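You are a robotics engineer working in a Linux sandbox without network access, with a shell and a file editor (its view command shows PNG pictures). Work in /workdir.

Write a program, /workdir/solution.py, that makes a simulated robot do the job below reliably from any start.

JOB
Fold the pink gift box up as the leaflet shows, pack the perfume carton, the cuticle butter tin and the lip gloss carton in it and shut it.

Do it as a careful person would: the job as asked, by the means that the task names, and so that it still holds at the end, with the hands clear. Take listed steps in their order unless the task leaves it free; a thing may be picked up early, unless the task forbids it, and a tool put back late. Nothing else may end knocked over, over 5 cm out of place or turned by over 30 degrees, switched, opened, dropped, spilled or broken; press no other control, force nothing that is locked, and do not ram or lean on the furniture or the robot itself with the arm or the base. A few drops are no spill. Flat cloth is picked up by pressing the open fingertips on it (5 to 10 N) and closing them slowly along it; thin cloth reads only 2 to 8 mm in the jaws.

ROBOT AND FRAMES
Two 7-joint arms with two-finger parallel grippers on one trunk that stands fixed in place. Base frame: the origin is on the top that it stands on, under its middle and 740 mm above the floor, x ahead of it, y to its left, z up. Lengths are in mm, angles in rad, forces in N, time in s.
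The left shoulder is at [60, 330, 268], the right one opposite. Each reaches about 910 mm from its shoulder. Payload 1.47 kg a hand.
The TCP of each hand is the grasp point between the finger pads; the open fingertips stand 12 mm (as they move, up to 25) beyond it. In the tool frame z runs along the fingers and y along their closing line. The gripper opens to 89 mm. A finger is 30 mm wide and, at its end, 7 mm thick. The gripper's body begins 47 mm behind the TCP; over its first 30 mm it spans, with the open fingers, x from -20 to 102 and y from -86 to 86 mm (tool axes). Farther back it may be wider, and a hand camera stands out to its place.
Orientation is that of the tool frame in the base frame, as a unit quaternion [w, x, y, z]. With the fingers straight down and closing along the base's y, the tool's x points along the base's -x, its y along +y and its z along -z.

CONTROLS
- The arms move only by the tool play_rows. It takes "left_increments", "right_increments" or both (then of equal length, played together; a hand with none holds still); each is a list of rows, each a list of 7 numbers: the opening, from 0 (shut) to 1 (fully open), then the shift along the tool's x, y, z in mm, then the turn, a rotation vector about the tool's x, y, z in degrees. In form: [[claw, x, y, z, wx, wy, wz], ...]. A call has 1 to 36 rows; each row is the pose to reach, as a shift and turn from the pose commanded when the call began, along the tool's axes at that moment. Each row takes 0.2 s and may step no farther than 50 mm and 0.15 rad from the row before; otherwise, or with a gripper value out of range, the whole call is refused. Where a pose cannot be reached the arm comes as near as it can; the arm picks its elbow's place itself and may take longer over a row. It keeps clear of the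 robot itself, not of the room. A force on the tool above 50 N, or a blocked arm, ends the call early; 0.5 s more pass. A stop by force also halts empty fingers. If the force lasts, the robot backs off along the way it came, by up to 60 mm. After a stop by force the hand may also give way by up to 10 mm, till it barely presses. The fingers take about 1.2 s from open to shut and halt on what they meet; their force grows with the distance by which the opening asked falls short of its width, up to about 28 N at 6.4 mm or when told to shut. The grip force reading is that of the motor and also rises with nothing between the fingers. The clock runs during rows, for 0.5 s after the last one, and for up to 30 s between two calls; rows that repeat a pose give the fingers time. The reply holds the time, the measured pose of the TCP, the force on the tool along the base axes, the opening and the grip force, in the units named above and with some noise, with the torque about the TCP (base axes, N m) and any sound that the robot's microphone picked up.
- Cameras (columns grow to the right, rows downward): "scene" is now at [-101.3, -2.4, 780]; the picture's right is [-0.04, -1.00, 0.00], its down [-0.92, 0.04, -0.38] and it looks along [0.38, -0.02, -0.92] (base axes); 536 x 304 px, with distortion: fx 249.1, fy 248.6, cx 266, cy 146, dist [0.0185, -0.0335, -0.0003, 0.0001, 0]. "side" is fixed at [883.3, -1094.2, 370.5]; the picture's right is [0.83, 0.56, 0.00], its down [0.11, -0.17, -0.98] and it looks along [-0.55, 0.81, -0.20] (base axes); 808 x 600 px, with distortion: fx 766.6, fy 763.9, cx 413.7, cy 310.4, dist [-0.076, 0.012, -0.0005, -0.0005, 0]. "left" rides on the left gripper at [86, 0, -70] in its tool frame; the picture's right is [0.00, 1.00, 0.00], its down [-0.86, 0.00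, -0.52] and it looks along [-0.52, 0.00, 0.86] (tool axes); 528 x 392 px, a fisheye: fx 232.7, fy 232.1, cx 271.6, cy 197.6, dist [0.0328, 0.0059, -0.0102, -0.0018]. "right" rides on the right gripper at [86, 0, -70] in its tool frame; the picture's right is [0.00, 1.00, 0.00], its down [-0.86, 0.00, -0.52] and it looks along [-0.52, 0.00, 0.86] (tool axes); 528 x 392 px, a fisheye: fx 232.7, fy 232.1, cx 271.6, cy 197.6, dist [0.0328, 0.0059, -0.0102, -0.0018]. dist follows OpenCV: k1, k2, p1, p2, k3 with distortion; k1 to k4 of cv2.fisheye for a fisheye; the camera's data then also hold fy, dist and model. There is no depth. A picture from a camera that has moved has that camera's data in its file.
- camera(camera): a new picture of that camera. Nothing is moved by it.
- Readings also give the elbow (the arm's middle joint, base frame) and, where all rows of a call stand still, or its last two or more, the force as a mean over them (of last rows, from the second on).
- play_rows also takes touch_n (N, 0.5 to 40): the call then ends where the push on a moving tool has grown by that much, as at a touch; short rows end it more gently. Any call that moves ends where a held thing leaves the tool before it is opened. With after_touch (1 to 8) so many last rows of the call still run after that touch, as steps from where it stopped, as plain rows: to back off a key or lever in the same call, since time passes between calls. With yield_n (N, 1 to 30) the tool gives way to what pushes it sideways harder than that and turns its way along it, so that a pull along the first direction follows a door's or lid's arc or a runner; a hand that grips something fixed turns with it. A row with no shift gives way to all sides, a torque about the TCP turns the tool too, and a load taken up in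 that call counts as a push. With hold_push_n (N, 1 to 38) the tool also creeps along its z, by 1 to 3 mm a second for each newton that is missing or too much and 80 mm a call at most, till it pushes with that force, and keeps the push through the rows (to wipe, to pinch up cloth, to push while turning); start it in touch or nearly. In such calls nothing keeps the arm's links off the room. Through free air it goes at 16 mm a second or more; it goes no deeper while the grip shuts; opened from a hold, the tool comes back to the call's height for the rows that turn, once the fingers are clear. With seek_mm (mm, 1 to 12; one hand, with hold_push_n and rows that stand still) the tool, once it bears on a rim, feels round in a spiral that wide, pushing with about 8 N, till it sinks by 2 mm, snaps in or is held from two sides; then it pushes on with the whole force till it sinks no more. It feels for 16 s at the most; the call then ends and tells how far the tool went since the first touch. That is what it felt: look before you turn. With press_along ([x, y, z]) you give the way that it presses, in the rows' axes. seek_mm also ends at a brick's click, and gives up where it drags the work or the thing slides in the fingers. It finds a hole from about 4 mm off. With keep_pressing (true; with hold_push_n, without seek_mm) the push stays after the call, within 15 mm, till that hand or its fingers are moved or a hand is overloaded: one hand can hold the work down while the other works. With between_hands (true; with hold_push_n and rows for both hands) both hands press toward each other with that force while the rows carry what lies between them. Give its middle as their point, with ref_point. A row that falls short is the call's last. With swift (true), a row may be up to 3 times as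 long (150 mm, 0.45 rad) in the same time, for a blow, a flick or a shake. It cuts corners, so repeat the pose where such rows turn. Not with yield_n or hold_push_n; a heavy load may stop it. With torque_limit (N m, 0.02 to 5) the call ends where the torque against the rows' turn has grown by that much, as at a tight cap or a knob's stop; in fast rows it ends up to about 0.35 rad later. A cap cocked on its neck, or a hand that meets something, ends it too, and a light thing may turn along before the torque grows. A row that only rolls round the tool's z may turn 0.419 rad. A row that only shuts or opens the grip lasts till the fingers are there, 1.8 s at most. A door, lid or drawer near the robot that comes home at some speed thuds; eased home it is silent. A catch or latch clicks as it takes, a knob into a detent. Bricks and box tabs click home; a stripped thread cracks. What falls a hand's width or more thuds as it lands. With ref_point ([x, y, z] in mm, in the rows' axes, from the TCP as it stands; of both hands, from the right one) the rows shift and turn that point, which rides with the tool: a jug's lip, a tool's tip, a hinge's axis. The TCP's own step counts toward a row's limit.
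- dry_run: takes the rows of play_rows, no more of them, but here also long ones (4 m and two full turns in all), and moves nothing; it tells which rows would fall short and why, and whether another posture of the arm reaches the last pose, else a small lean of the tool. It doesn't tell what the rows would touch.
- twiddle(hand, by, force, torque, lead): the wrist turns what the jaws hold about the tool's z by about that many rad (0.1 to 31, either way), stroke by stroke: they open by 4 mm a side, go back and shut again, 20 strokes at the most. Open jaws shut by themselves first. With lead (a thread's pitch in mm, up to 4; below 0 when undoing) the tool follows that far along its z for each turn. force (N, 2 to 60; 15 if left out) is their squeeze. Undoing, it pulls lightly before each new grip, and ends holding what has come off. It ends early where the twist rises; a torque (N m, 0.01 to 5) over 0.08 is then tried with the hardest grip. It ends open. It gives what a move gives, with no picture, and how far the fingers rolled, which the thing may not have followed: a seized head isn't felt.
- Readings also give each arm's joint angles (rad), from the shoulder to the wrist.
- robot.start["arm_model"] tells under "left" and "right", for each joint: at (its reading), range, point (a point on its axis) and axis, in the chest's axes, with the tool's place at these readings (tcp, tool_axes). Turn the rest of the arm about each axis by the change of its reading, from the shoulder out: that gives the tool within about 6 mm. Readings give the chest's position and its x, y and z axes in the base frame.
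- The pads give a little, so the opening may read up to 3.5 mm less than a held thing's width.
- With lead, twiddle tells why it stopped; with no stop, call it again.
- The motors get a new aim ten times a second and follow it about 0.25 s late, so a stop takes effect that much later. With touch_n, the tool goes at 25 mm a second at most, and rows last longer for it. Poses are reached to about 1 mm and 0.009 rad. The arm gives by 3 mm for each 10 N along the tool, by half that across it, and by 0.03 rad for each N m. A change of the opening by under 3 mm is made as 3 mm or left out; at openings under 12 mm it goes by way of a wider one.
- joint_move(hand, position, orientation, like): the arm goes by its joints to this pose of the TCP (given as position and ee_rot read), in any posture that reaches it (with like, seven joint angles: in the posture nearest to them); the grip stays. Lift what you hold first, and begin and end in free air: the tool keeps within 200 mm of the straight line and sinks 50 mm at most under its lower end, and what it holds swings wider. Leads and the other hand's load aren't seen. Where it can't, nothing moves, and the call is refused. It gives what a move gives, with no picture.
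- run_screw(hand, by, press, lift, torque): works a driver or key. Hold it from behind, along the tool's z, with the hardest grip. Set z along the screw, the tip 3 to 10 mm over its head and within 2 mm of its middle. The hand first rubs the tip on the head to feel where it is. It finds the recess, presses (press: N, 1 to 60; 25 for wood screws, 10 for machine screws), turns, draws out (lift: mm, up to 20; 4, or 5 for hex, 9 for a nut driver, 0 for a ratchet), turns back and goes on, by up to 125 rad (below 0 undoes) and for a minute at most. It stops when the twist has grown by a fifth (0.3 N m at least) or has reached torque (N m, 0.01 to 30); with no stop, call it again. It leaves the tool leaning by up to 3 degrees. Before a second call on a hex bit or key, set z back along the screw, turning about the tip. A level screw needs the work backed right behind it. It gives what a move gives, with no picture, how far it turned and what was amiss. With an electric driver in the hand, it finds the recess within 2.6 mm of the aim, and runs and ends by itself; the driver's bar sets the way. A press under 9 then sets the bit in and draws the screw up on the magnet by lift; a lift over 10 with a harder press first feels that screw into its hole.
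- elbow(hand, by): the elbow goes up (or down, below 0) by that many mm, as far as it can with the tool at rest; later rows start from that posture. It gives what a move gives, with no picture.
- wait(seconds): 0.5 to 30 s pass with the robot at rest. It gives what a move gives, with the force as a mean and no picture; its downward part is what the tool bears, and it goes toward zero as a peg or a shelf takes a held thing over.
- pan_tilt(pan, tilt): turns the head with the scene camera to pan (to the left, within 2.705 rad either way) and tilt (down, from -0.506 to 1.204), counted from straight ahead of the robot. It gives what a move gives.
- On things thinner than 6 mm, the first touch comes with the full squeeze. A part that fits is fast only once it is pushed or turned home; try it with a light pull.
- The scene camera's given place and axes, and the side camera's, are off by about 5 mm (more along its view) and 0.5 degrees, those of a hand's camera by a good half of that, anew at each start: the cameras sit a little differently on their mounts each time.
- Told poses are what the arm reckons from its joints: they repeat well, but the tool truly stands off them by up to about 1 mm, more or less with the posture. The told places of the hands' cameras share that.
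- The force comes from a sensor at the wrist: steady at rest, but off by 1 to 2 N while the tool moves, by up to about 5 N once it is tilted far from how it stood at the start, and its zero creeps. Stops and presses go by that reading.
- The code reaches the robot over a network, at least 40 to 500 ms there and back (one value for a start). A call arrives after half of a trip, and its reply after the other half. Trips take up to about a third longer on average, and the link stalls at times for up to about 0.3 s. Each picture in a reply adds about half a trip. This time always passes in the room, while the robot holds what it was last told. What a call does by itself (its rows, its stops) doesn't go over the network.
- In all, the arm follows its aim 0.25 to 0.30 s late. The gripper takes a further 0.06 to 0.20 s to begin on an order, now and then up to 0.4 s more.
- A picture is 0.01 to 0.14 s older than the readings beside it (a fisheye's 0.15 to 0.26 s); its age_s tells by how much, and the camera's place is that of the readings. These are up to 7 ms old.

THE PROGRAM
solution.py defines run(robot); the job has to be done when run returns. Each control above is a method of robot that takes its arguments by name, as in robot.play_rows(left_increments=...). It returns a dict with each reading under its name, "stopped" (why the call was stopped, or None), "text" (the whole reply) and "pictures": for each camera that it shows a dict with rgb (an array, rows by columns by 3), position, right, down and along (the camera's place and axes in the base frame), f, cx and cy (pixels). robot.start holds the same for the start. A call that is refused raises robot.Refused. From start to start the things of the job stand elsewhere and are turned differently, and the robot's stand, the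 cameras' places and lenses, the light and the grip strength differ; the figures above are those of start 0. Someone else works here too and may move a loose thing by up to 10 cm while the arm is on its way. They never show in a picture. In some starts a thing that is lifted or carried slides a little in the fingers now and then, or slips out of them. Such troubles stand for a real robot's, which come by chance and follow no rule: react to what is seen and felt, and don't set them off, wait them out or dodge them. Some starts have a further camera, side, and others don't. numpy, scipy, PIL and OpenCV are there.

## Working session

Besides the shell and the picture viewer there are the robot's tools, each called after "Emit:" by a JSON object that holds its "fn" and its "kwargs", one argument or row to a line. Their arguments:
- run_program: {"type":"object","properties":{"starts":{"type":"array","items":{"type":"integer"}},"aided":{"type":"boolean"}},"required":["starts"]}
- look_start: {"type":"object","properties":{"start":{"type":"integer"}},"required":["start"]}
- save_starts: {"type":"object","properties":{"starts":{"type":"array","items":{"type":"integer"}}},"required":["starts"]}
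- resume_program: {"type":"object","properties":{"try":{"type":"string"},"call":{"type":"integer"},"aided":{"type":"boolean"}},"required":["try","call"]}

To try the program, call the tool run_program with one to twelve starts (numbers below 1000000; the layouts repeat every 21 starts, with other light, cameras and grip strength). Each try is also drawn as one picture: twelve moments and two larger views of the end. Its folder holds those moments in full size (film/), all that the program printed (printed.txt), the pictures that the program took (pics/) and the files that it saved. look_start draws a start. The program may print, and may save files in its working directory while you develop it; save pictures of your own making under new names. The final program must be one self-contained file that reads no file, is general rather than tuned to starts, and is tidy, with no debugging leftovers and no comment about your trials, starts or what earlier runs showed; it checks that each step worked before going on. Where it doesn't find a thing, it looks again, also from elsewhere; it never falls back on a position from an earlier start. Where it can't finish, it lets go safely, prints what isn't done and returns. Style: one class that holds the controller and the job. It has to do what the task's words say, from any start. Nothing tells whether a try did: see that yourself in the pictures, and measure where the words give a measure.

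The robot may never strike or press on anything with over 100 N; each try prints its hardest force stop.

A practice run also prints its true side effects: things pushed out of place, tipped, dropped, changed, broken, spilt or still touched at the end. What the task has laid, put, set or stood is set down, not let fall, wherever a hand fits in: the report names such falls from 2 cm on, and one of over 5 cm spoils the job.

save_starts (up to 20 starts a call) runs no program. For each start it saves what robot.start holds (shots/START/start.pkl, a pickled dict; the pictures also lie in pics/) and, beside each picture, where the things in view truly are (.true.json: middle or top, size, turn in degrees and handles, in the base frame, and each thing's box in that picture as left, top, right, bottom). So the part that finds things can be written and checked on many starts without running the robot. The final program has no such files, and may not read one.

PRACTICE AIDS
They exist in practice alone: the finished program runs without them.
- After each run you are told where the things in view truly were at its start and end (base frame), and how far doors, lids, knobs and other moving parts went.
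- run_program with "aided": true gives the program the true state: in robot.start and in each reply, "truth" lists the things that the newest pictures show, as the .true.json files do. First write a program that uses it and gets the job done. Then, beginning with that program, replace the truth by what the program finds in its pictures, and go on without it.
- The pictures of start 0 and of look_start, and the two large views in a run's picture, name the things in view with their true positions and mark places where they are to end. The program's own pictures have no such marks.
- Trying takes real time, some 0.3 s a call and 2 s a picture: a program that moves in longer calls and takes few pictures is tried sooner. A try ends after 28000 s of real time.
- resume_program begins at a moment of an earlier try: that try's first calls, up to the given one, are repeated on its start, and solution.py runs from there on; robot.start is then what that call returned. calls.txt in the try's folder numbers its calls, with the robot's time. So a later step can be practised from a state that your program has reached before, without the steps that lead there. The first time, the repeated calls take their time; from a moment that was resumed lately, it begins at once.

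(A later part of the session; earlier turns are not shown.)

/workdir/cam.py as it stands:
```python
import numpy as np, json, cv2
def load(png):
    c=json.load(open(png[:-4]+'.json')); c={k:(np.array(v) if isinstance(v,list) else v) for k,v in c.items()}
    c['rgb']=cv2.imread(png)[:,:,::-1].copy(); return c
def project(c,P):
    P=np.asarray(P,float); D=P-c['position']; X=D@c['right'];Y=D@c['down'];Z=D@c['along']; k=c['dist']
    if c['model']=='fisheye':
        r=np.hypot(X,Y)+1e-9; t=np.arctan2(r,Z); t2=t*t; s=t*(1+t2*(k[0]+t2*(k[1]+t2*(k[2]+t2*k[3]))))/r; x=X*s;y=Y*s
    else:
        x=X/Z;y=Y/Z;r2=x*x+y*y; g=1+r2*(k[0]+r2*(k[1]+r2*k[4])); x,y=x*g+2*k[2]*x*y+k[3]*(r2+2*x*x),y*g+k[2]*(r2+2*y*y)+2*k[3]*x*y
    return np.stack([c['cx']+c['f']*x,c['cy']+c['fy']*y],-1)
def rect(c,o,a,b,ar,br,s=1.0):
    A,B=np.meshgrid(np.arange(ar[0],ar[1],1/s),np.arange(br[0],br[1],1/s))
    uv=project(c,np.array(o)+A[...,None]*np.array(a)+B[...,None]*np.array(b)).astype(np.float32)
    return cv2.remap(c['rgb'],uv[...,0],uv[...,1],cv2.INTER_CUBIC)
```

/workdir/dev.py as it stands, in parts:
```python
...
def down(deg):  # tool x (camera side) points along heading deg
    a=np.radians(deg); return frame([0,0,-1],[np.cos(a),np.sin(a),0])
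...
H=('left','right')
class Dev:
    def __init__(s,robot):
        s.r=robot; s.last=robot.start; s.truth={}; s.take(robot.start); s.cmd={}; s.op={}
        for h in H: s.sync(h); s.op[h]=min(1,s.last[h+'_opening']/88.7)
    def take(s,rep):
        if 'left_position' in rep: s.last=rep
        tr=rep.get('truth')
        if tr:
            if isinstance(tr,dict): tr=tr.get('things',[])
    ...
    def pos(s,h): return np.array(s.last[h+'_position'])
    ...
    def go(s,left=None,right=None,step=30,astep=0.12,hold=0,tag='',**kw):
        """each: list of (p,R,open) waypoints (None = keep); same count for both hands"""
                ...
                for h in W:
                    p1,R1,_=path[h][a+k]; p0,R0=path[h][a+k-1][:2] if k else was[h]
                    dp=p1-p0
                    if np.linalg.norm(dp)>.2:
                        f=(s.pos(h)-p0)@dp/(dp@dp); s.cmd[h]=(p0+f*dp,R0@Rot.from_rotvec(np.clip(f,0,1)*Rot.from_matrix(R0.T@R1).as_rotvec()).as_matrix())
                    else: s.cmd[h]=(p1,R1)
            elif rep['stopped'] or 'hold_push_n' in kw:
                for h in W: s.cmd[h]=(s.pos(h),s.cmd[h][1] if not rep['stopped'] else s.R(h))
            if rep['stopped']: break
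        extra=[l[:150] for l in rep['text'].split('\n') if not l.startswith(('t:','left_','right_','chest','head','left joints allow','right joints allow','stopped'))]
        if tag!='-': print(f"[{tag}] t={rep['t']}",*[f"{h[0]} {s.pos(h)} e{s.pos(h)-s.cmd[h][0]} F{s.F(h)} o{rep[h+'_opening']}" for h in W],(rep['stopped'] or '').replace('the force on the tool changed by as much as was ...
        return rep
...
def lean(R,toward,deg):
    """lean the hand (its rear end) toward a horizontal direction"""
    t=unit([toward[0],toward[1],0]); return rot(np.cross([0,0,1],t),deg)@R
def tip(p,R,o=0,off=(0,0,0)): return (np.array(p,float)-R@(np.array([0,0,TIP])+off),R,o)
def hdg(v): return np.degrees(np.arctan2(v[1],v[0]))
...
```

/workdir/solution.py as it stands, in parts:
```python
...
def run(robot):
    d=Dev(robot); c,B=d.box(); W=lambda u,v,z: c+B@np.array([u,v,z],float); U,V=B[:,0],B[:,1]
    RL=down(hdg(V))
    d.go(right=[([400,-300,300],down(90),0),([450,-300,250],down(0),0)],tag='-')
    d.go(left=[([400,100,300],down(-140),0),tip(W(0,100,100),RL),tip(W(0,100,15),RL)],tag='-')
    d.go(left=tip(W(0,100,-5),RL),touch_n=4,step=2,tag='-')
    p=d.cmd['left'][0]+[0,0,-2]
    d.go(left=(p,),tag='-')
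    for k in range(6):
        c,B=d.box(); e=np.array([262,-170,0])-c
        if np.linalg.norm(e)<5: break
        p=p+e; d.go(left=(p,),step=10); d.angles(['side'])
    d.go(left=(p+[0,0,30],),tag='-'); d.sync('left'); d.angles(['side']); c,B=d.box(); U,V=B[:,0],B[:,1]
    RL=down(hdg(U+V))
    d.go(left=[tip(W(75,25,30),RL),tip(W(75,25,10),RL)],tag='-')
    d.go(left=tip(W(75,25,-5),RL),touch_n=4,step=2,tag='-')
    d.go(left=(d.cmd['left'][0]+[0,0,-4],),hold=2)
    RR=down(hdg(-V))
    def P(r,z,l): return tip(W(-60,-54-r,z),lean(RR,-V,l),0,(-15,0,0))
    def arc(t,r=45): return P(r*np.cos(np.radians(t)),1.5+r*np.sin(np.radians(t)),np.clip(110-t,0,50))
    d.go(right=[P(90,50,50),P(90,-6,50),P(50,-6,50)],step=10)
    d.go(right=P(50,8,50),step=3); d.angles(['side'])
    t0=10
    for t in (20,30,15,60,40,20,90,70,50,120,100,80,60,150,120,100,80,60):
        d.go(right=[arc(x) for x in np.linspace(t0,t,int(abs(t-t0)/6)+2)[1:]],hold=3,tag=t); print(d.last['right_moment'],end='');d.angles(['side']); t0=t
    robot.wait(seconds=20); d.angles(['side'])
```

Emit:
{"fn": "run_program", "kwargs": {
  "starts": [0],
  "aided": true
}}

```text
start 0: the program ran to its end; ended at 136 s after 62 calls; force stops 1, the hardest at 74 N; side effects: gift is still touched; picture: runs/010_start0/film.png
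truly, at the start (base frame, mm): pink gift box middle [195.0, -210.0, 2.0], turned 90.0 degrees; perfume carton middle [242.0, 240.0, 13.0], turned -6.0 degrees; pink gift box inside top [191.0, -210.0, 3.0], turned 90.0 degrees; cuticle butter tin middle [234.0, 160.0, 13.0], turned -6.0 degrees; lip gloss carton middle [249.0, 309.0, 13.0], turned -6.0 degrees; pink gift box right front ear middle [279.0, -96.0, 2.0], turned to -0.0 degrees (shut 90.0, open 0.0); pink gift box front wall middle [281.0, -210.0, 2.0], turned to 0.0 degrees (shut 90.0, open 0.0); pink gift box right outer wall middle [195.0, -85.0, 2.0], turned to -0.0 degrees (shut 90.0, open 0.0); present tray middle [241.0, 230.0, 5.0], turned -6.0 degrees; pink gift box right wall top middle [194.0, -51.0, 2.0], turned to 0.0 degrees (shut 90.0, open 0.0); pink gift box right inner wall middle [194.0, -16.0, 2.0], turned to 0.0 degrees (shut 90.0, open 0.0); pink gift box left front ear middle [280.0, -324.0, 2.0], turned to -0.0 degrees (shut 90.0, open 0.0); pink gift box right back ear middle [111.0, -97.0, 2.0], turned to 0.0 degrees (shut 90.0, open 0.0); pink gift box back wall middle [110.0, -211.0, 2.0], turned to -0.0 degrees (shut 90.0, open 0.0); pink gift box left outer wall middle [196.0, -335.0, 2.0], turned to -0.0 degrees (shut 90.0, open 0.0); pink gift box left wall top middle [197.0, -370.0, 2.0], turned to 0.0 degrees (shut 90.0, open 0.0)
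truly, at the end (base frame, mm): pink gift box middle [189.0, -210.0, 2.0], turned 89.0 degrees; perfume carton middle [242.0, 240.0, 13.0], turned -6.0 degrees; pink gift box inside top [185.0, -210.0, 3.0], turned 89.0 degrees; cuticle butter tin middle [234.0, 160.0, 13.0], turned -6.0 degrees; lip gloss carton middle [249.0, 309.0, 13.0], turned -6.0 degrees; pink gift box right outer wall middle [191.0, -85.0, 2.0], turned to 0.0 degrees (shut 90.0, open 0.0); pink gift box left front ear middle [272.0, -325.0, 2.0], turned to 0.0 degrees (shut 90.0, open 0.0); pink gift box front wall middle [274.0, -211.0, 2.0], turned to 0.0 degrees (shut 90.0, open 0.0); pink gift box right back ear middle [106.0, -95.0, 2.0], turned to 0.0 degrees (shut 90.0, open 0.0); pink gift box right wall top middle [191.0, -50.0, 2.0], turned to -0.0 degrees (shut 90.0, open 0.0); pink gift box back wall middle [104.0, -209.0, 2.0], turned to 0.0 degrees (shut 90.0, open 0.0); pink gift box right front ear middle [275.0, -97.0, 2.0], turned to 0.0 degrees (shut 90.0, open 0.0); pink gift box right inner wall middle [191.0, -16.0, 2.0], turned to 0.0 degrees (shut 90.0, open 0.0); pink gift box left outer wall middle [188.0, -335.0, 2.0], turned to 0.0 degrees (shut 90.0, open 0.0); pink gift box right lid wing middle [21.0, -103.0, 2.0], turned to 0.0 degrees (shut 90.0, open 0.0); pink gift box left wall top middle [188.0, -370.0, 2.0], turned to -0.0 degrees (shut 90.0, open 0.0)
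truly, parts that move: pink gift box right front ear turns from 90 (shut) to 0 (open) degrees: -0 at the start, -0 to -0 on the way, 0 at the end; pink gift box front wall turns from 90 (shut) to 0 (open) degrees: 0 at the start, 0 to 0 on the way, 0 at the end; pink gift box right outer wall turns from 90 (shut) to 0 (open) degrees: -0 at the start, -0 to -0 on the way, 0 at the end; pink gift box right wall top turns from 90 (shut) to 0 (open) degrees: 0 at the start, 0 to 0 on the way, -0 at the end; pink gift box right inner wall turns from 90 (shut) to 0 (open) degrees: 0 at the start, 0 to 0 on the way, 0 at the end; pink gift box left front ear turns from 90 (shut) to 0 (open) degrees: -0 at the start, -0 to -0 on the way, 0 at the end; pink gift box right back ear turns from 90 (shut) to 0 (open) degrees: 0 at the start, 0 to 0 on the way, 0 at the end; pink gift box back wall turns from 90 (shut) to 0 (open) degrees: -0 at the start, -0 to -0 on the way, 0 at the end
 0.01]  box [189.0, -210.0, 2.0] 89.0 0 {}
[40] t=69.2 r [ 312.6 -269.    35.1] e[0.7 1.  0.4] F[ 0.1 -0.1 -0.6] o0.0  ['stops so far: 1, the hardest at 74 N']
[0.02, 0.08, -0.01]  box [189.0, -210.0, 2.0] 89.0 0 {}
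[20] t=72.2 r [ 318.4 -268.9   26.9] e[-1.3  1.1  5.8] F[-5.1  0.  18. ] o0.0  ['stops so far: 1, the hardest at 74 N']
[-0.02, 0.4, 0.02]  box [189.0, -210.0, 2.0] 89.0 0 {}
[90] t=76.7 r [ 272.7 -268.5   65.6] e[1.2 1.5 1.2] F[ 0.4 -0.1 -0.5] o0.0  ['stops so far: 1, the hardest at 74 N']
[0.02, 0.08, -0.01]  box [189.0, -210.0, 2.0] 89.0 0 {}
[70] t=79.7 r [ 292.3 -268.8   53.4] e[0.7 1.2 0.5] F[ 0.5 -0.2 -0.3] o0.0  ['stops so far: 1, the hardest at 74 N']
[0.03, 0.07, -0.02]  box [189.0, -210.0, 2.0] 89.0 0 {}
[50] t=82.6 r [ 307.  -268.4   41. ] e[0.7 1.6 0.8] F[ 0.6  0.2 -0.3] o0.0  ['stops so far: 1, the hardest at 74 N']
[-0.02, 0.1, 0.03]  box [189.0, -210.0, 2.0] 89.0 0 {}
[120] t=87.5 r [ 242.6 -268.    66.9] e[1.1 2.  1.9] F[0.5 0.2 0. ] o0.0  ['stops so far: 1, the hardest at 74 N']
[-0.02, 0.08, 0.0]  box [189.0, -210.0, 2.0] 89.0 0 {}
[100] t=90.5 r [ 261.5 -268.9   68.7] e[1.3 1.1 1.4] F[ 0.3  0.  -0.1] o0.0  ['stops so far: 1, the hardest at 74 N']
[0.0, 0.04, 0.0]  box [189.0, -210.0, 2.0] 89.0 0 {}
[80] t=93.5 r [ 283.4 -268.7   60.6] e[1.3 1.3 1.1] F[ 0.4  0.  -0.5] o0.0  ['stops so far: 1, the hardest at 74 N']
[0.0, 0.08, 0.0]  box [189.0, -210.0, 2.0] 89.0 0 {}
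[60] t=96.4 r [ 299.9 -268.1   45. ] e[-0.   1.9  0.3] F[ 0.1 -0.3 -0.5] o0.0  ['stops so far: 1, the hardest at 74 N']
[0.03, 0.06, -0.04]  box [189.0, -210.0, 2.0] 89.0 0 {}
[150] t=101.9 r [ 225.9 -269.    50.6] e[0.9 1.  2.1] F[ 0.3  0.1 -0.4] o0.0  ['stops so far: 1, the hardest at 74 N']
[-0.01, 0.05, 0.0]  box [189.0, -210.0, 2.0] 89.0 0 {}
[120] t=105.2 r [ 243.  -268.7   67.2] e[1.5 1.3 2.2] F[ 0.6 -0.1 -0.1] o0.0  ['stops so far: 1, the hardest at 74 N']
[0.01, 0.09, -0.01]  box [189.0, -210.0, 2.0] 89.0 0 {}
[100] t=108.2 r [ 261.8 -268.9   68.7] e[1.6 1.1 1.4] F[-0.1  0.  -0.4] o0.0  ['stops so far: 1, the hardest at 74 N']
[0.01, 0.0, 0.0]  box [189.0, -210.0, 2.0] 89.0 0 {}
[80] t=111.1 r [ 283.1 -269.2   60.9] e[1.  0.8 1.4] F[ 0.4  0.4 -0.2] o0.0  ['stops so far: 1, the hardest at 74 N']
[-0.05, 0.06, 0.03]  box [189.0, -210.0, 2.0] 89.0 0 {}
[60] t=114.1 r [ 300.9 -269.    45. ] e[1.  1.  0.3] F[ 0.5  0.  -0.4] o0.0  ['stops so far: 1, the hardest at 74 N']
[0.01, 0.1, 0.01]  box [189.0, -210.0, 2.0] 89.0 0 {}
  box [189.0, -210.0, 2.0] 89.0 0 {}
```

```bash
cd /workdir; head -16 runs/010_start0/printed.txt | cut -c1-200
```

```text
[] t=18.1 l [ 188.1 -137.1  118.9] e[ 26.1  32.9 101.4] F[-0.4 -0.6  0. ] o0.0  
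  box [195.0, -210.0, 2.0] 90.0 0 {}
[] t=21.3 l [252.5 -92.5 118.7] e[ 23.5  37.5 101.2] F[-0.3 -0.2  0.5] o0.0  
  box [195.0, -210.0, 2.0] 90.0 0 {}
[] t=24.4 l [316.7 -48.2 118.5] e[ 20.7  41.8 101. ] F[-0.1  0.  -0.1] o0.0  
  box [195.0, -210.0, 2.0] 90.0 0 {}
[] t=27.7 l [381.4  -4.  119.1] e[ 18.4  46.  101.6] F[-0.2  0.3  0.3] o0.0  
  box [195.0, -210.0, 2.0] 90.0 0 {}
[] t=30.8 l [445.7  40.8 119.4] e[ 15.7  50.8 101.9] F[-0.1 -0.3  0. ] o0.0  
  box [195.0, -210.0, 2.0] 90.0 0 {}
[] t=34.0 l [509.6  85.1 119.3] e[ 12.6  55.1 101.8] F[ 0.1 -0.3 -0.1] o0.0  
  box [195.0, -210.0, 2.0] 90.0 0 {}
  box [195.0, -210.0, 2.0] 90.0 0 {}
[] t=44.2 l [ 171.4 -136.    27.2] e[ 1.4 -1.   3.8] F[-0.8  3.5  8.8] o0.0  
[] t=50.6 r [ 367.6 -269.    26.8] e[0.2 1.  0. ] F[-1.7 -0.5  3.1] o0.0 stopped in row 28 (right hand): the force on the tool passed ['stops so far: 1, the hardest at 74 N']
[] t=54.6 r [ 347.2 -268.2   27.2] e[19.8  1.8 14.9] F[20.  -1.  37.2] o0.0  ['stops so far: 1, the hardest at 74 N']
```

```bash
cd /workdir; python3 - <<'E'
s=open('dev.py').read()
s=s.replace("""            if rep['stopped']: break
""","""            bad=[l for l in rep['text'].split('\\n') if 'out of reach' in l or 'leant' in l]
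            if s.strict and (bad or (rep['stopped'] and 'as much as was asked' not in rep['stopped'])):
                print('ABORT',tag,bad,rep['stopped'],[(s.pos(h),s.cmd[h][0],np.round(rep[h+'_joint angles'],2).tolist()) for h in W]); raise Abort()
            if rep['stopped']: break
""").replace("class Dev:","class Abort(Exception): pass\nclass Dev:\n    strict=True").replace("'stopped'))]","'stopped','stops so far'))]")
s+='''
def guard(f):
    def run(robot):
        try: f(robot)
        except Abort:
            robot.camera(camera='side')
    return run
'''
open('dev.py','w').write(s)
s=open('solution.py').read()
s=s.replace("def run","@guard\ndef run").replace("W(0,100,","W(20,10,").replace("RL=down(hdg(V))","RL=down(-40)").replace("down(-140),0),tip(W(20","down(-140),0),([400,0,200],RL),tip(W(20").replace("RL=down(hdg(U+V))","RL=down(60)")
s=s.replace("([450,-300,250],down(0),0)","([450,-400,250],down(0),0)")
open('solution.py','w').write(s)
E
```

```text
(no output)
```

Emit:
{"fn": "run_program", "kwargs": {
  "starts": [0],
  "aided": true
}}

```text
start 0: the program ran to its end; ended at 132 s after 61 calls; force stops 0; side effects: gift is still touched; picture: runs/011_start0/film.png
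truly, at the start (base frame, mm): pink gift box middle [195.0, -210.0, 2.0], turned 90.0 degrees; perfume carton middle [242.0, 240.0, 13.0], turned -6.0 degrees; pink gift box inside top [191.0, -210.0, 3.0], turned 90.0 degrees; cuticle butter tin middle [234.0, 160.0, 13.0], turned -6.0 degrees; lip gloss carton middle [249.0, 309.0, 13.0], turned -6.0 degrees; pink gift box right front ear middle [279.0, -96.0, 2.0], turned to -0.0 degrees (shut 90.0, open 0.0); pink gift box front wall middle [281.0, -210.0, 2.0], turned to 0.0 degrees (shut 90.0, open 0.0); pink gift box right outer wall middle [195.0, -85.0, 2.0], turned to -0.0 degrees (shut 90.0, open 0.0); present tray middle [241.0, 230.0, 5.0], turned -6.0 degrees; pink gift box right wall top middle [194.0, -51.0, 2.0], turned to 0.0 degrees (shut 90.0, open 0.0); pink gift box right inner wall middle [194.0, -16.0, 2.0], turned to 0.0 degrees (shut 90.0, open 0.0); pink gift box left front ear middle [280.0, -324.0, 2.0], turned to -0.0 degrees (shut 90.0, open 0.0); pink gift box right back ear middle [111.0, -97.0, 2.0], turned to 0.0 degrees (shut 90.0, open 0.0); pink gift box back wall middle [110.0, -211.0, 2.0], turned to -0.0 degrees (shut 90.0, open 0.0); pink gift box left outer wall middle [196.0, -335.0, 2.0], turned to -0.0 degrees (shut 90.0, open 0.0); pink gift box left wall top middle [197.0, -370.0, 2.0], turned to 0.0 degrees (shut 90.0, open 0.0)
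truly, at the end (base frame, mm): pink gift box middle [242.0, -177.0, 2.0], turned 79.0 degrees; perfume carton middle [242.0, 240.0, 13.0], turned -6.0 degrees; pink gift box inside top [238.0, -176.0, 3.0], turned 79.0 degrees; cuticle butter tin middle [234.0, 160.0, 13.0], turned -6.0 degrees; lip gloss carton middle [249.0, 309.0, 13.0], turned -6.0 degrees; pink gift box right outer wall middle [266.0, -54.0, 2.0], turned to 0.7 degrees (shut 90.0, open 0.0); pink gift box front wall middle [322.0, -193.0, 16.0], turned to 26.7 degrees (shut 90.0, open 0.0); pink gift box right back ear middle [181.0, -49.0, 2.0], turned to 1.3 degrees (shut 90.0, open 0.0); pink gift box right wall top middle [273.0, -20.0, 2.0], turned to -0.0 degrees (shut 90.0, open 0.0); pink gift box back wall middle [158.0, -160.0, 2.0], turned to 0.0 degrees (shut 90.0, open 0.0); pink gift box left front ear middle [299.0, -304.0, 15.0], turned to 0.0 degrees (shut 90.0, open 0.0); pink gift box right front ear middle [343.0, -81.0, 15.0], turned to 0.0 degrees (shut 90.0, open 0.0); pink gift box right inner wall middle [280.0, 14.0, 3.0], turned to -0.0 degrees (shut 90.0, open 0.0); pink gift box right lid wing middle [96.0, -40.0, 2.0], turned to 1.3 degrees (shut 90.0, open 0.0); pink gift box lid middle [75.0, -144.0, 2.0], turned to -0.0 degrees (shut 90.0, open 0.0); pink gift box left outer wall middle [217.0, -299.0, 2.0], turned to 0.1 degrees (shut 90.0, open 0.0)
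truly, parts that move: pink gift box right front ear turns from 90 (shut) to 0 (open) degrees: -0 at the start, -0 to 0.1 on the way, 0 at the end; pink gift box front wall turns from 90 (shut) to 0 (open) degrees: 0 at the start, 0 to 55.5 on the way, 26.7 at the end; pink gift box right outer wall turns from 90 (shut) to 0 (open) degrees: -0 at the start, -0 to 4.1 on the way, 0.7 at the end; pink gift box right wall top turns from 90 (shut) to 0 (open) degrees: 0 at the start, 0 to 0 on the way, -0 at the end; pink gift box right inner wall turns from 90 (shut) to 0 (open) degrees: 0 at the start, 0 to 0 on the way, -0 at the end; pink gift box left front ear turns from 90 (shut) to 0 (open) degrees: -0 at the start, -0 to -0 on the way, 0 at the end; pink gift box right back ear turns from 90 (shut) to 0 (open) degrees: 0 at the start, 0 to 3.5 on the way, 1.3 at the end; pink gift box back wall turns from 90 (shut) to 0 (open) degrees: -0 at the start, -0 to 4.9 on the way, 0 at the end
  
[0.01, 0.02, 0.0]  box [243.0, -177.0, 3.0] 80.0 1 {'right outer wall': 1.3, 'front wall': 44.4, 'right back ear': 1.4, 'right lid wing': 1.4}
[50] t=78.5 r [ 374.5 -230.    41.1] e[0.1 0.  0.9] F[ 0.2 -0.1 -0.4] o0.0  
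[0.01, 0.07, -0.02]  box [241.0, -177.0, 2.0] 79.0 0 {'right outer wall': 0.7, 'front wall': 26.7, 'right back ear': 1.4, 'right lid wing': 1.4}
[120] t=83.1 r [ 309.6 -230.8   65.7] e[0.1 0.4 0.7] F[0.3 0.  0. ] o0.0  
[0.01, 0.05, 0.0]  box [241.0, -177.0, 2.0] 79.0 0 {'right outer wall': 0.7, 'front wall': 26.7, 'right back ear': 1.4, 'right lid wing': 1.4}
[100] t=86.0 r [ 328.3 -230.4   67.9] e[0.1 0.5 0.6] F[ 0.1 -0.1 -0.2] o0.0  
[0.01, 0.01, -0.01]  box [241.0, -177.0, 2.0] 79.0 0 {'right outer wall': 0.7, 'front wall': 26.7, 'right back ear': 1.4, 'right lid wing': 1.4}
[80] t=89.0 r [ 350.1 -229.7   60. ] e[0.  0.8 0.5] F[ 0.4  0.2 -0.4] o0.0  
[-0.02, 0.08, 0.02]  box [241.0, -177.0, 2.0] 79.0 0 {'right outer wall': 0.7, 'front wall': 26.7, 'right back ear': 1.4, 'right lid wing': 1.4}
[60] t=92.1 r [ 367.9 -230.2   45. ] e[-0.  -0.   0.3] F[ 0.   0.  -0.6] o0.0  
[0.0, 0.05, 0.0]  box [241.0, -177.0, 2.0] 79.0 0 {'right outer wall': 0.7, 'front wall': 26.7, 'right back ear': 1.4, 'right lid wing': 1.4}
[150] t=97.5 r [ 293.  -231.1   49.7] e[-0.1  0.4  1.2] F[0.3 0.2 0.1] o0.0  
[-0.02, 0.04, -0.01]  box [242.0, -177.0, 2.0] 79.0 0 {'front wall': 26.7, 'right outer wall': 0.7, 'right back ear': 1.4, 'right lid wing': 1.3}
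[120] t=100.9 r [ 309.7 -230.9   65.4] e[0.2 0.3 0.4] F[ 0.3  0.3 -0.2] o0.0  
[-0.05, 0.04, 0.0]  box [242.0, -177.0, 2.0] 79.0 0 {'right outer wall': 0.7, 'front wall': 26.7, 'right back ear': 1.4, 'right lid wing': 1.3}
[100] t=103.9 r [ 328.2 -230.7   67.8] e[-0.   0.2  0.5] F[-0.3  0.  -0.4] o0.0  
[0.0, -0.04, 0.0]  box [242.0, -177.0, 2.0] 79.0 0 {'right outer wall': 0.7, 'front wall': 26.7, 'right back ear': 1.3, 'right lid wing': 1.3}
[80] t=106.9 r [ 350.1 -230.1   60.7] e[0.  0.4 1.2] F[-0.1  0.2  0. ] o0.0  
[-0.01, -0.02, 0.01]  box [242.0, -177.0, 2.0] 79.0 0 {'right outer wall': 0.7, 'front wall': 26.7, 'right back ear': 1.3, 'right lid wing': 1.3}
[60] t=109.8 r [ 368.5 -230.2   45.1] e[ 0.6 -0.   0.4] F[ 0.2  0.  -0.3] o0.0  
[0.01, 0.05, 0.01]  box [242.0, -177.0, 2.0] 79.0 0 {'right outer wall': 0.7, 'front wall': 26.7, 'right back ear': 1.3, 'right lid wing': 1.3}
  box [242.0, -177.0, 2.0] 79.0 0 {'right outer wall': 0.7, 'front wall': 26.7, 'right back ear': 1.3, 'right lid wing': 1.3}
```

```bash
cd /workdir; head -30 runs/011_start0/printed.txt | sed 's/right outer wall/ROW/;s/right back ear/RBE/;s/right lid wing/RLW/' | cut -c1-170
```

```text
[] t=20.4 l [ 252.1 -149.4   27.6] e[ 0.1 -0.4  2.2] F[-2.8 -0.7  5.9] o0.0  
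  box [222.0, -200.0, 2.0] 90.0 0 {}
[] t=23.0 l [ 292.5 -119.6   27.4] e[ 0.5 -0.6  2. ] F[-1.3 -1.9  5.8] o0.0  
  box [241.0, -190.0, 2.0] 90.0 0 {}
[] t=25.1 l [314.1 -98.9  27.3] e[1.1 0.1 1.9] F[-2.  -1.6  6.1] o0.0  
  box [253.0, -183.0, 2.0] 90.0 0 {}
[] t=27.1 l [322.5 -86.1  27.4] e[ 0.5 -0.1  2. ] F[-1.5 -1.5  5.8] o0.0  
  box [259.0, -177.0, 2.0] 91.0 0 {}
[] t=28.8 l [325.7 -79.5  27.3] e[ 0.7 -0.5  1.9] F[-0.9 -2.7  5.8] o0.0  
  box [262.0, -172.0, 2.0] 91.0 0 {}
  box [262.0, -172.0, 2.0] 91.0 0 {}
[] t=39.2 l [236.2 -99.   27.3] e[ 0.5 -1.6  3.8] F[-1.5  3.7  8.8] o0.0  
[] t=48.5 r [ 395.8 -228.7   -1.8] e[ 0.4  1.  -0.1] F[ 1.6 -0.5 -0.4] o0.0  
[] t=50.4 r [ 395.9 -228.9   12.6] e[0.5 0.8 0.3] F[ 0.9 -0.4 -2.4] o0.0  
  box [260.0, -174.0, 5.0] 90.0 2 {'ROW': 1.6, 'front wall': 7.8, 'RBE': 1.5, 'back wall': 1.2, 'RLW': 1.3}
[20] t=53.0 r [ 389.  -229.9   22.3] e[ 1.3 -0.1  1.2] F[ 3.3 -1.9 -2.7] o0.0  
[0.02, 0.05, 0.01]  box [257.0, -176.0, 8.0] 88.0 4 {'ROW': 2.6, 'front wall': 10.3, 'RBE': 2.4, 'back wall': 2.9, 'RLW': 2.1}
[30] t=55.6 r [ 386.1 -230.2   29.5] e[ 1.7 -0.3  1.2] F[ 3.9 -2.2 -2.9] o0.0  
[0.01, 0.05, 0.03]  box [256.0, -176.0, 10.0] 88.0 5 {'ROW': 3.3, 'front wall': 12.9, 'RBE': 3.1, 'back wall': 3.9, 'RLW': 2.7}
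[15] t=58.2 r [ 388.7 -229.2   17.8] e[-0.2  0.6  0.4] F[ 1.  -0.3 -2.5] o0.0  
[-0.01, 0.0, 0.04]  box [256.0, -176.0, 7.0] 88.0 3 {'ROW': 2.7, 'front wall': 9.6, 'RBE': 2.0, 'back wall': 2.1, 'RLW': 1.7}
[60] t=62.0 r [ 369.5 -230.5   45.1] e[ 1.6 -0.3  0.4] F[ 3.5 -1.9 -0.2] o0.0  
[0.0, 0.0, 0.04]  box [251.0, -178.0, 12.0] 85.0 6 {'front wall': 27.8, 'ROW': 4.1, 'RBE': 3.5, 'back wall': 4.8, 'RLW': 3.0}
[40] t=65.0 r [ 379.9 -229.5   34.9] e[-0.   0.5  0.2] F[ 1.1 -0.2 -2.6] o0.0  
[0.0, 0.01, 0.0]  box [252.0, -177.0, 8.0] 86.0 4 {'ROW': 3.0, 'front wall': 23.1, 'RBE': 2.3, 'back wall': 2.6, 'RLW': 1.9}
[20] t=68.0 r [ 387.7 -229.5   21.8] e[-0.   0.3  0.7] F[ 0.6  0.1 -0.3] o0.0  
[0.0, 0.0, 0.0]  box [253.0, -176.0, 3.0] 86.0 1 {'ROW': 1.0, 'front wall': 18.3, 'RBE': 1.4, 'RLW': 1.4}
[90] t=72.6 r [ 340.5 -230.8   65.1] e[ 1.  -0.1  0.7] F[ 3.4 -2.1 -1.3] o0.0  
[-0.03, 0.03, 0.03]  box [241.0, -178.0, 5.0] 79.0 2 {'front wall': 55.5, 'ROW': 2.0, 'RBE': 1.4, 'back wall': 1.7, 'RLW': 1.4}
[70] t=75.5 r [ 359.5 -230.    52.8] e[-0.2  0.3 -0.1] F[ 1.  -0.3 -1.9] o0.0  
```

```bash
cd /workdir
cat >> dev.py <<'E'
def dry(d,**W):
    args={}
    for h,w in W.items():
        p0,R0=d.cmd[h]
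        args[h+'_increments']=[[float(o),*map(float,R0.T@(np.array(p,float)-p0)),*map(float,np.degrees(Rot.from_matrix(R0.T@R).as_rotvec()))] for p,R,o in w]
    return d.r.dry_run(**args)['text']
E
cat > solution.py <<'E'
import sys,os; sys.path.insert(0,'/workdir')
from dev import *
@guard
def run(robot):
    d=Dev(robot)
    d.go(right=[([400,-300,300],down(90),0),([400,-250,150],down(-90),0)],tag='-')
    d.go(left=[([400,100,300],down(-140),0),([400,100,200],down(-20)),([400,0,150],down(90))],tag='-')
    def T(n,p0,p1,R,o=0):
        t=time.time(); print(n,dry(d,right=[(p0,R,o),(p1,R,o)])[:330].replace('right hand','').replace('out of reach, approached as far as the arm can',''),round(time.time()-t,1))
    T('back-back',[400,-200,150],[400,-20,150],down(-90))
    T('back-side',[400,-200,150],[400,-20,150],down(0))
    T('back-side open',[400,-200,150],[400,-20,150],down(0),1)
    T('back-cam',[400,-250,150],[400,-60,150],down(90))
    T('lean20',[400,-200,150],[400,0,150],lean(down(-90),[0,-1],20))
    T('lean40',[400,-200,150],[400,0,150],lean(down(-90),[0,-1],40))
    T('side',[600,0,150],[430,0,150],down(0))
    d.go(left=([400,250,200],down(0)),tag='-')
    T('post60',[250,0,60],[0,0,60],down(30))
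    T('post150',[250,0,150],[0,0,150],down(30))
    T('post60y',[0,-130,60],[0,0,60],down(150))
    T('own30',[350,-330,30],[100,-330,30],down(0))
    T('own100',[350,-330,100],[100,-330,100],down(0))
    T('own100 cam side',[350,-330,100],[100,-330,100],down(90))
    T('own30 lean',[350,-330,30],[100,-330,30],lean(down(0),[1,0],25))
    d.go(right=([400,-330,200],down(0)),tag='-')
    print(dry(d,left=[([250,-200,60],down(-40),0),([60,-250,60],down(-40),0)]))
    print(dry(d,left=[([200,-100,60],down(-40),0),([100,-150,60],down(-40),0),([0,-150,60],down(-40),0)]))
E
```

```text
(no output)
```

Emit:
{"fn": "run_program", "kwargs": {
  "starts": [0],
  "aided": true
}}

```text
start 0: the program ran to its end; ended at 35 s after 22 calls; force stops 0; side effects: none; picture: runs/012_start0/film.png
truly, at the start (base frame, mm): pink gift box middle [195.0, -210.0, 2.0], turned 90.0 degrees; perfume carton middle [242.0, 240.0, 13.0], turned -6.0 degrees; pink gift box inside top [191.0, -210.0, 3.0], turned 90.0 degrees; cuticle butter tin middle [234.0, 160.0, 13.0], turned -6.0 degrees; lip gloss carton middle [249.0, 309.0, 13.0], turned -6.0 degrees; pink gift box right front ear middle [279.0, -96.0, 2.0], turned to -0.0 degrees (shut 90.0, open 0.0); pink gift box front wall middle [281.0, -210.0, 2.0], turned to 0.0 degrees (shut 90.0, open 0.0); pink gift box right outer wall middle [195.0, -85.0, 2.0], turned to -0.0 degrees (shut 90.0, open 0.0); present tray middle [241.0, 230.0, 5.0], turned -6.0 degrees; pink gift box right wall top middle [194.0, -51.0, 2.0], turned to 0.0 degrees (shut 90.0, open 0.0); pink gift box right inner wall middle [194.0, -16.0, 2.0], turned to 0.0 degrees (shut 90.0, open 0.0); pink gift box left front ear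 middle [280.0, -324.0, 2.0], turned to -0.0 degrees (shut 90.0, open 0.0); pink gift box right back ear middle [111.0, -97.0, 2.0], turned to 0.0 degrees (shut 90.0, open 0.0); pink gift box back wall middle [110.0, -211.0, 2.0], turned to -0.0 degrees (shut 90.0, open 0.0); pink gift box left outer wall middle [196.0, -335.0, 2.0], turned to -0.0 degrees (shut 90.0, open 0.0); pink gift box left wall top middle [197.0, -370.0, 2.0], turned to 0.0 degrees (shut 90.0, open 0.0)
truly, at the end (base frame, mm): pink gift box middle [195.0, -210.0, 2.0], turned 90.0 degrees; perfume carton middle [242.0, 240.0, 13.0], turned -6.0 degrees; pink gift box inside top [191.0, -210.0, 3.0], turned 90.0 degrees; cuticle butter tin middle [234.0, 160.0, 13.0], turned -6.0 degrees; lip gloss carton middle [249.0, 309.0, 13.0], turned -6.0 degrees; pink gift box left front ear middle [280.0, -324.0, 2.0], turned to -0.0 degrees (shut 90.0, open 0.0); present tray middle [241.0, 230.0, 5.0], turned -6.0 degrees; pink gift box front wall middle [281.0, -210.0, 2.0], turned to 0.0 degrees (shut 90.0, open 0.0); pink gift box left outer wall middle [196.0, -335.0, 2.0], turned to -0.0 degrees (shut 90.0, open 0.0); pink gift box left wall top middle [197.0, -370.0, 2.0], turned to 0.0 degrees (shut 90.0, open 0.0); pink gift box left inner wall middle [197.0, -405.0, 2.0], turned to 0.0 degrees (shut 90.0, open 0.0); pink gift box right front ear middle [279.0, -96.0, 2.0], turned to -0.0 degrees (shut 90.0, open 0.0); pink gift box left back ear middle [112.0, -325.0, 2.0], turned to 0.0 degrees (shut 90.0, open 0.0); pink gift box back wall middle [110.0, -211.0, 2.0], turned to -0.0 degrees (shut 90.0, open 0.0); pink gift box right outer wall middle [195.0, -85.0, 2.0], turned to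 -0.0 degrees (shut 90.0, open 0.0); pink gift box right inner wall middle [194.0, -16.0, 2.0], turned to 0.0 degrees (shut 90.0, open 0.0)
truly, parts that move: pink gift box right front ear turns from 90 (shut) to 0 (open) degrees: -0 at the start, -0 to -0 on the way, -0 at the end; pink gift box front wall turns from 90 (shut) to 0 (open) degrees: 0 at the start, 0 to 0 on the way, 0 at the end; pink gift box right outer wall turns from 90 (shut) to 0 (open) degrees: -0 at the start, -0 to -0 on the way, -0 at the end; pink gift box right wall top turns from 90 (shut) to 0 (open) degrees: 0 at the start, 0 to 0 on the way, 0 at the end; pink gift box right inner wall turns from 90 (shut) to 0 (open) degrees: 0 at the start, 0 to 0 on the way, 0 at the end; pink gift box left front ear turns from 90 (shut) to 0 (open) degrees: -0 at the start, -0 to -0 on the way, -0 at the end; pink gift box right back ear turns from 90 (shut) to 0 (open) degrees: 0 at the start, 0 to 0 on the way, 0 at the end; pink gift box back wall turns from 90 (shut) to 0 (open) degrees: -0 at the start, -0 to -0 on the way, -0 at the end
r arm; short by 59.0 mm and 0.0 rad; no clear posture reaches the last pose from here; it does with the tool turned by [0.524, 0.0, 0.0] rad about the base axes) 0.5
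back-side open  would fall short: row 2 (row 2: the arm would meet the other arm; short by 59.0 mm and 0.0 rad; no clear posture reaches the last pose from here; it does with the tool turned by [0.524, 0.0, 0.0] rad about the base axes) 0.6
back-cam  would fall short: row 2 (row 2: the arm would meet the other arm; short by 19.0 mm and 0.0 rad; no clear posture reaches the last pose from here; it does with the tool turned by [0.192, 0.192, 0.0] rad about the base axes) 0.7
lean20  would fall short: row 2 (row 2: the arm would meet the other arm; short by 17.0 mm and 0.0 rad; no clear posture reaches the last pose from here; it does with the tool turned by [0.192, 0.175, 0.07] rad about the base axes) 0.5
lean40 every row is in reach 0.3
side  would fall short: row 2 (row 2: the arm would meet the other arm; short by 64.0 mm and 0.0 rad; no clear posture reaches the last pose from here; it does with the tool turned by [0.524, 0.0, 0.0] rad about the base axes) 0.5
post60  would fall short: row 2 (row 2: the arm would meet the robot's body; short by 71.0 mm and 0.0 rad; no clear posture reaches the last pose from here) 0.9
post150  would fall short: row 2 (row 2: the arm would meet the robot's body; short by 36.0 mm and 0.0 rad; no clear posture reaches the last pose from here) 0.7
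post60y  would fall short: row 1, 2 (row 1: the arm would meet the robot's body; short by 224.0 mm and 1.1 rad; no clear posture reaches the last pose from here) 0.6
own30  would fall short: row 2 (row 2: joint 4 at its end (1 is at the shoulder); short by 140.0 mm and 0.0 rad; no clear posture reaches the last pose from here) 0.5
own100  would fall short: row 2 (row 2: joint 2, 4 at its end (1 is at the shoulder); short by 100.0 mm and 0.0 rad; no clear posture reaches the last pose from here) 0.5
own100 cam side  would fall short: row 2 (row 2: joint 2, 4 at its end (1 is at the shoulder); short by 100.0 mm and 0.0 rad; no clear posture reaches the last pose from here) 0.7
own30 lean  would fall short: row 2 (row 2: joint 4 at its end (1 is at the shoulder); short by 60.0 mm and 0.0 rad; no clear posture reaches the last pose from here) 0.6
left hand would fall short: row 2 (row 2: the arm would meet the other arm; short by 86.0 mm and 0.0 rad; no clear posture reaches the last pose from here)
every row is in reach
```

```bash
cd /workdir; head -c 2500 $(ls -d runs/* | tail -1)/printed.txt
```

```text
back-back  would fall short: row 2 (row 2: the arm would meet the other arm; short by 59.0 mm and 0.0 rad; no clear posture reaches the last pose from here; it does with the tool turned by [0.0, -0.524, 0.0] rad about the base axes) 0.6
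back-side  would fall short: row 2 (row 2: the arm would meet the other arm; short by 59.0 mm and 0.0 rad; no clear posture reaches the last pose from here; it does with the tool turned by [0.524, 0.0, 0.0] rad about the base axes) 0.5
back-side open  would fall short: row 2 (row 2: the arm would meet the other arm; short by 59.0 mm and 0.0 rad; no clear posture reaches the last pose from here; it does with the tool turned by [0.524, 0.0, 0.0] rad about the base axes) 0.6
back-cam  would fall short: row 2 (row 2: the arm would meet the other arm; short by 19.0 mm and 0.0 rad; no clear posture reaches the last pose from here; it does with the tool turned by [0.192, 0.192, 0.0] rad about the base axes) 0.7
lean20  would fall short: row 2 (row 2: the arm would meet the other arm; short by 17.0 mm and 0.0 rad; no clear posture reaches the last pose from here; it does with the tool turned by [0.192, 0.175, 0.07] rad about the base axes) 0.5
lean40 every row is in reach 0.3
side  would fall short: row 2 (row 2: the arm would meet the other arm; short by 64.0 mm and 0.0 rad; no clear posture reaches the last pose from here; it does with the tool turned by [0.524, 0.0, 0.0] rad about the base axes) 0.5
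post60  would fall short: row 2 (row 2: the arm would meet the robot's body; short by 71.0 mm and 0.0 rad; no clear posture reaches the last pose from here) 0.9
post150  would fall short: row 2 (row 2: the arm would meet the robot's body; short by 36.0 mm and 0.0 rad; no clear posture reaches the last pose from here) 0.7
post60y  would fall short: row 1, 2 (row 1: the arm would meet the robot's body; short by 224.0 mm and 1.1 rad; no clear posture reaches the last pose from here) 0.6
own30  would fall short: row 2 (row 2: joint 4 at its end (1 is at the shoulder); short by 140.0 mm and 0.0 rad; no clear posture reaches the last pose from here) 0.5
own100  would fall short: row 2 (row 2: joint 2, 4 at its end (1 is at the shoulder); short by 100.0 mm and 0.0 rad; no clear posture reaches the last pose from here) 0.5
own100 cam side  would fall short: row 2 (row 2: joint 2, 4 at its end (1 is at the shoulder); short by 100.0 mm and 0.0 rad; no clear posture reaches the last pose from here) 0.7
own30 lean  would fall short: row 2 (row 2
```

```bash
cd /workdir
python3 - <<'E'
from cam import *; import json
from PIL import Image
ims=[]
for s in range(20):
    c=load(f'shots/{s}/pics/000_scene.png'); k=0.25
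    im=rect(c,[0,0,0],[0,-1,0],[-1,0,0],(-750,850),(-750,450),k)
    P=lambda x,y:(int((-y+750)*k),int((-x+750)*k))
    T={}
    for cc in ['scene','side','left','right']:
        for t in json.load(open(f'shots/{s}/pics/000_{cc}.true.json'))['things']: T[t['name']]=t
    for n,col in (('pink gift box',(255,0,0)),('present tray',(0,255,255)),('gift box leaflet',(0,0,255))):
        if n in T:
            t=T[n];a=np.radians(t['yaw']);R=np.array([[np.cos(a),-np.sin(a)],[np.sin(a),np.cos(a)]])
            cv2.polylines(im,[np.array([P(*(t['centre'][:2]+R@(np.array(q)*t['size'][:2]/2))) for q in((1,1),(1,-1),(-1,-1),(-1,1))])],True,col,1)
            if s==2:print(t)
    for y in(330,-330): cv2.circle(im,P(60,y),int(180*k),(0,255,0),1)
    cv2.drawMarker(im,P(260,0),(255,255,0),0,8); cv2.circle(im,P(0,0),12,(0,255,0),1)
    cv2.putText(im,str(s),(5,20),0,.7,(255,255,0),2); ims.append(im)
Image.fromarray(np.vstack([np.hstack(ims[i:i+4]) for i in range(0,20,4)])).save('v/a.png')
E
```

```text
{'name': 'pink gift box', 'centre': [100.0, -158.0, 2.0], 'size': [186.0, 108.0, 3.0], 'yaw': -94.0, 'tilt': 0, 'foot_top_z': [0.0, 3.0]}
{'name': 'present tray', 'centre': [177.0, -548.0, 5.0], 'size': [130.0, 240.0, 10.0], 'yaw': -83.0, 'tilt': 0, 'foot_top_z': [0.0, 10.0], 'box': [272, 114, 355, 244]}
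{'name': 'gift box leaflet', 'centre': [492.0, -152.0, 133.0], 'size': [420.0, 193.0, 265.0], 'yaw': -94.0, 'tilt': 0, 'foot_top_z': [0.0, 265.0], 'box': [344, 242, 523, 400]}
```

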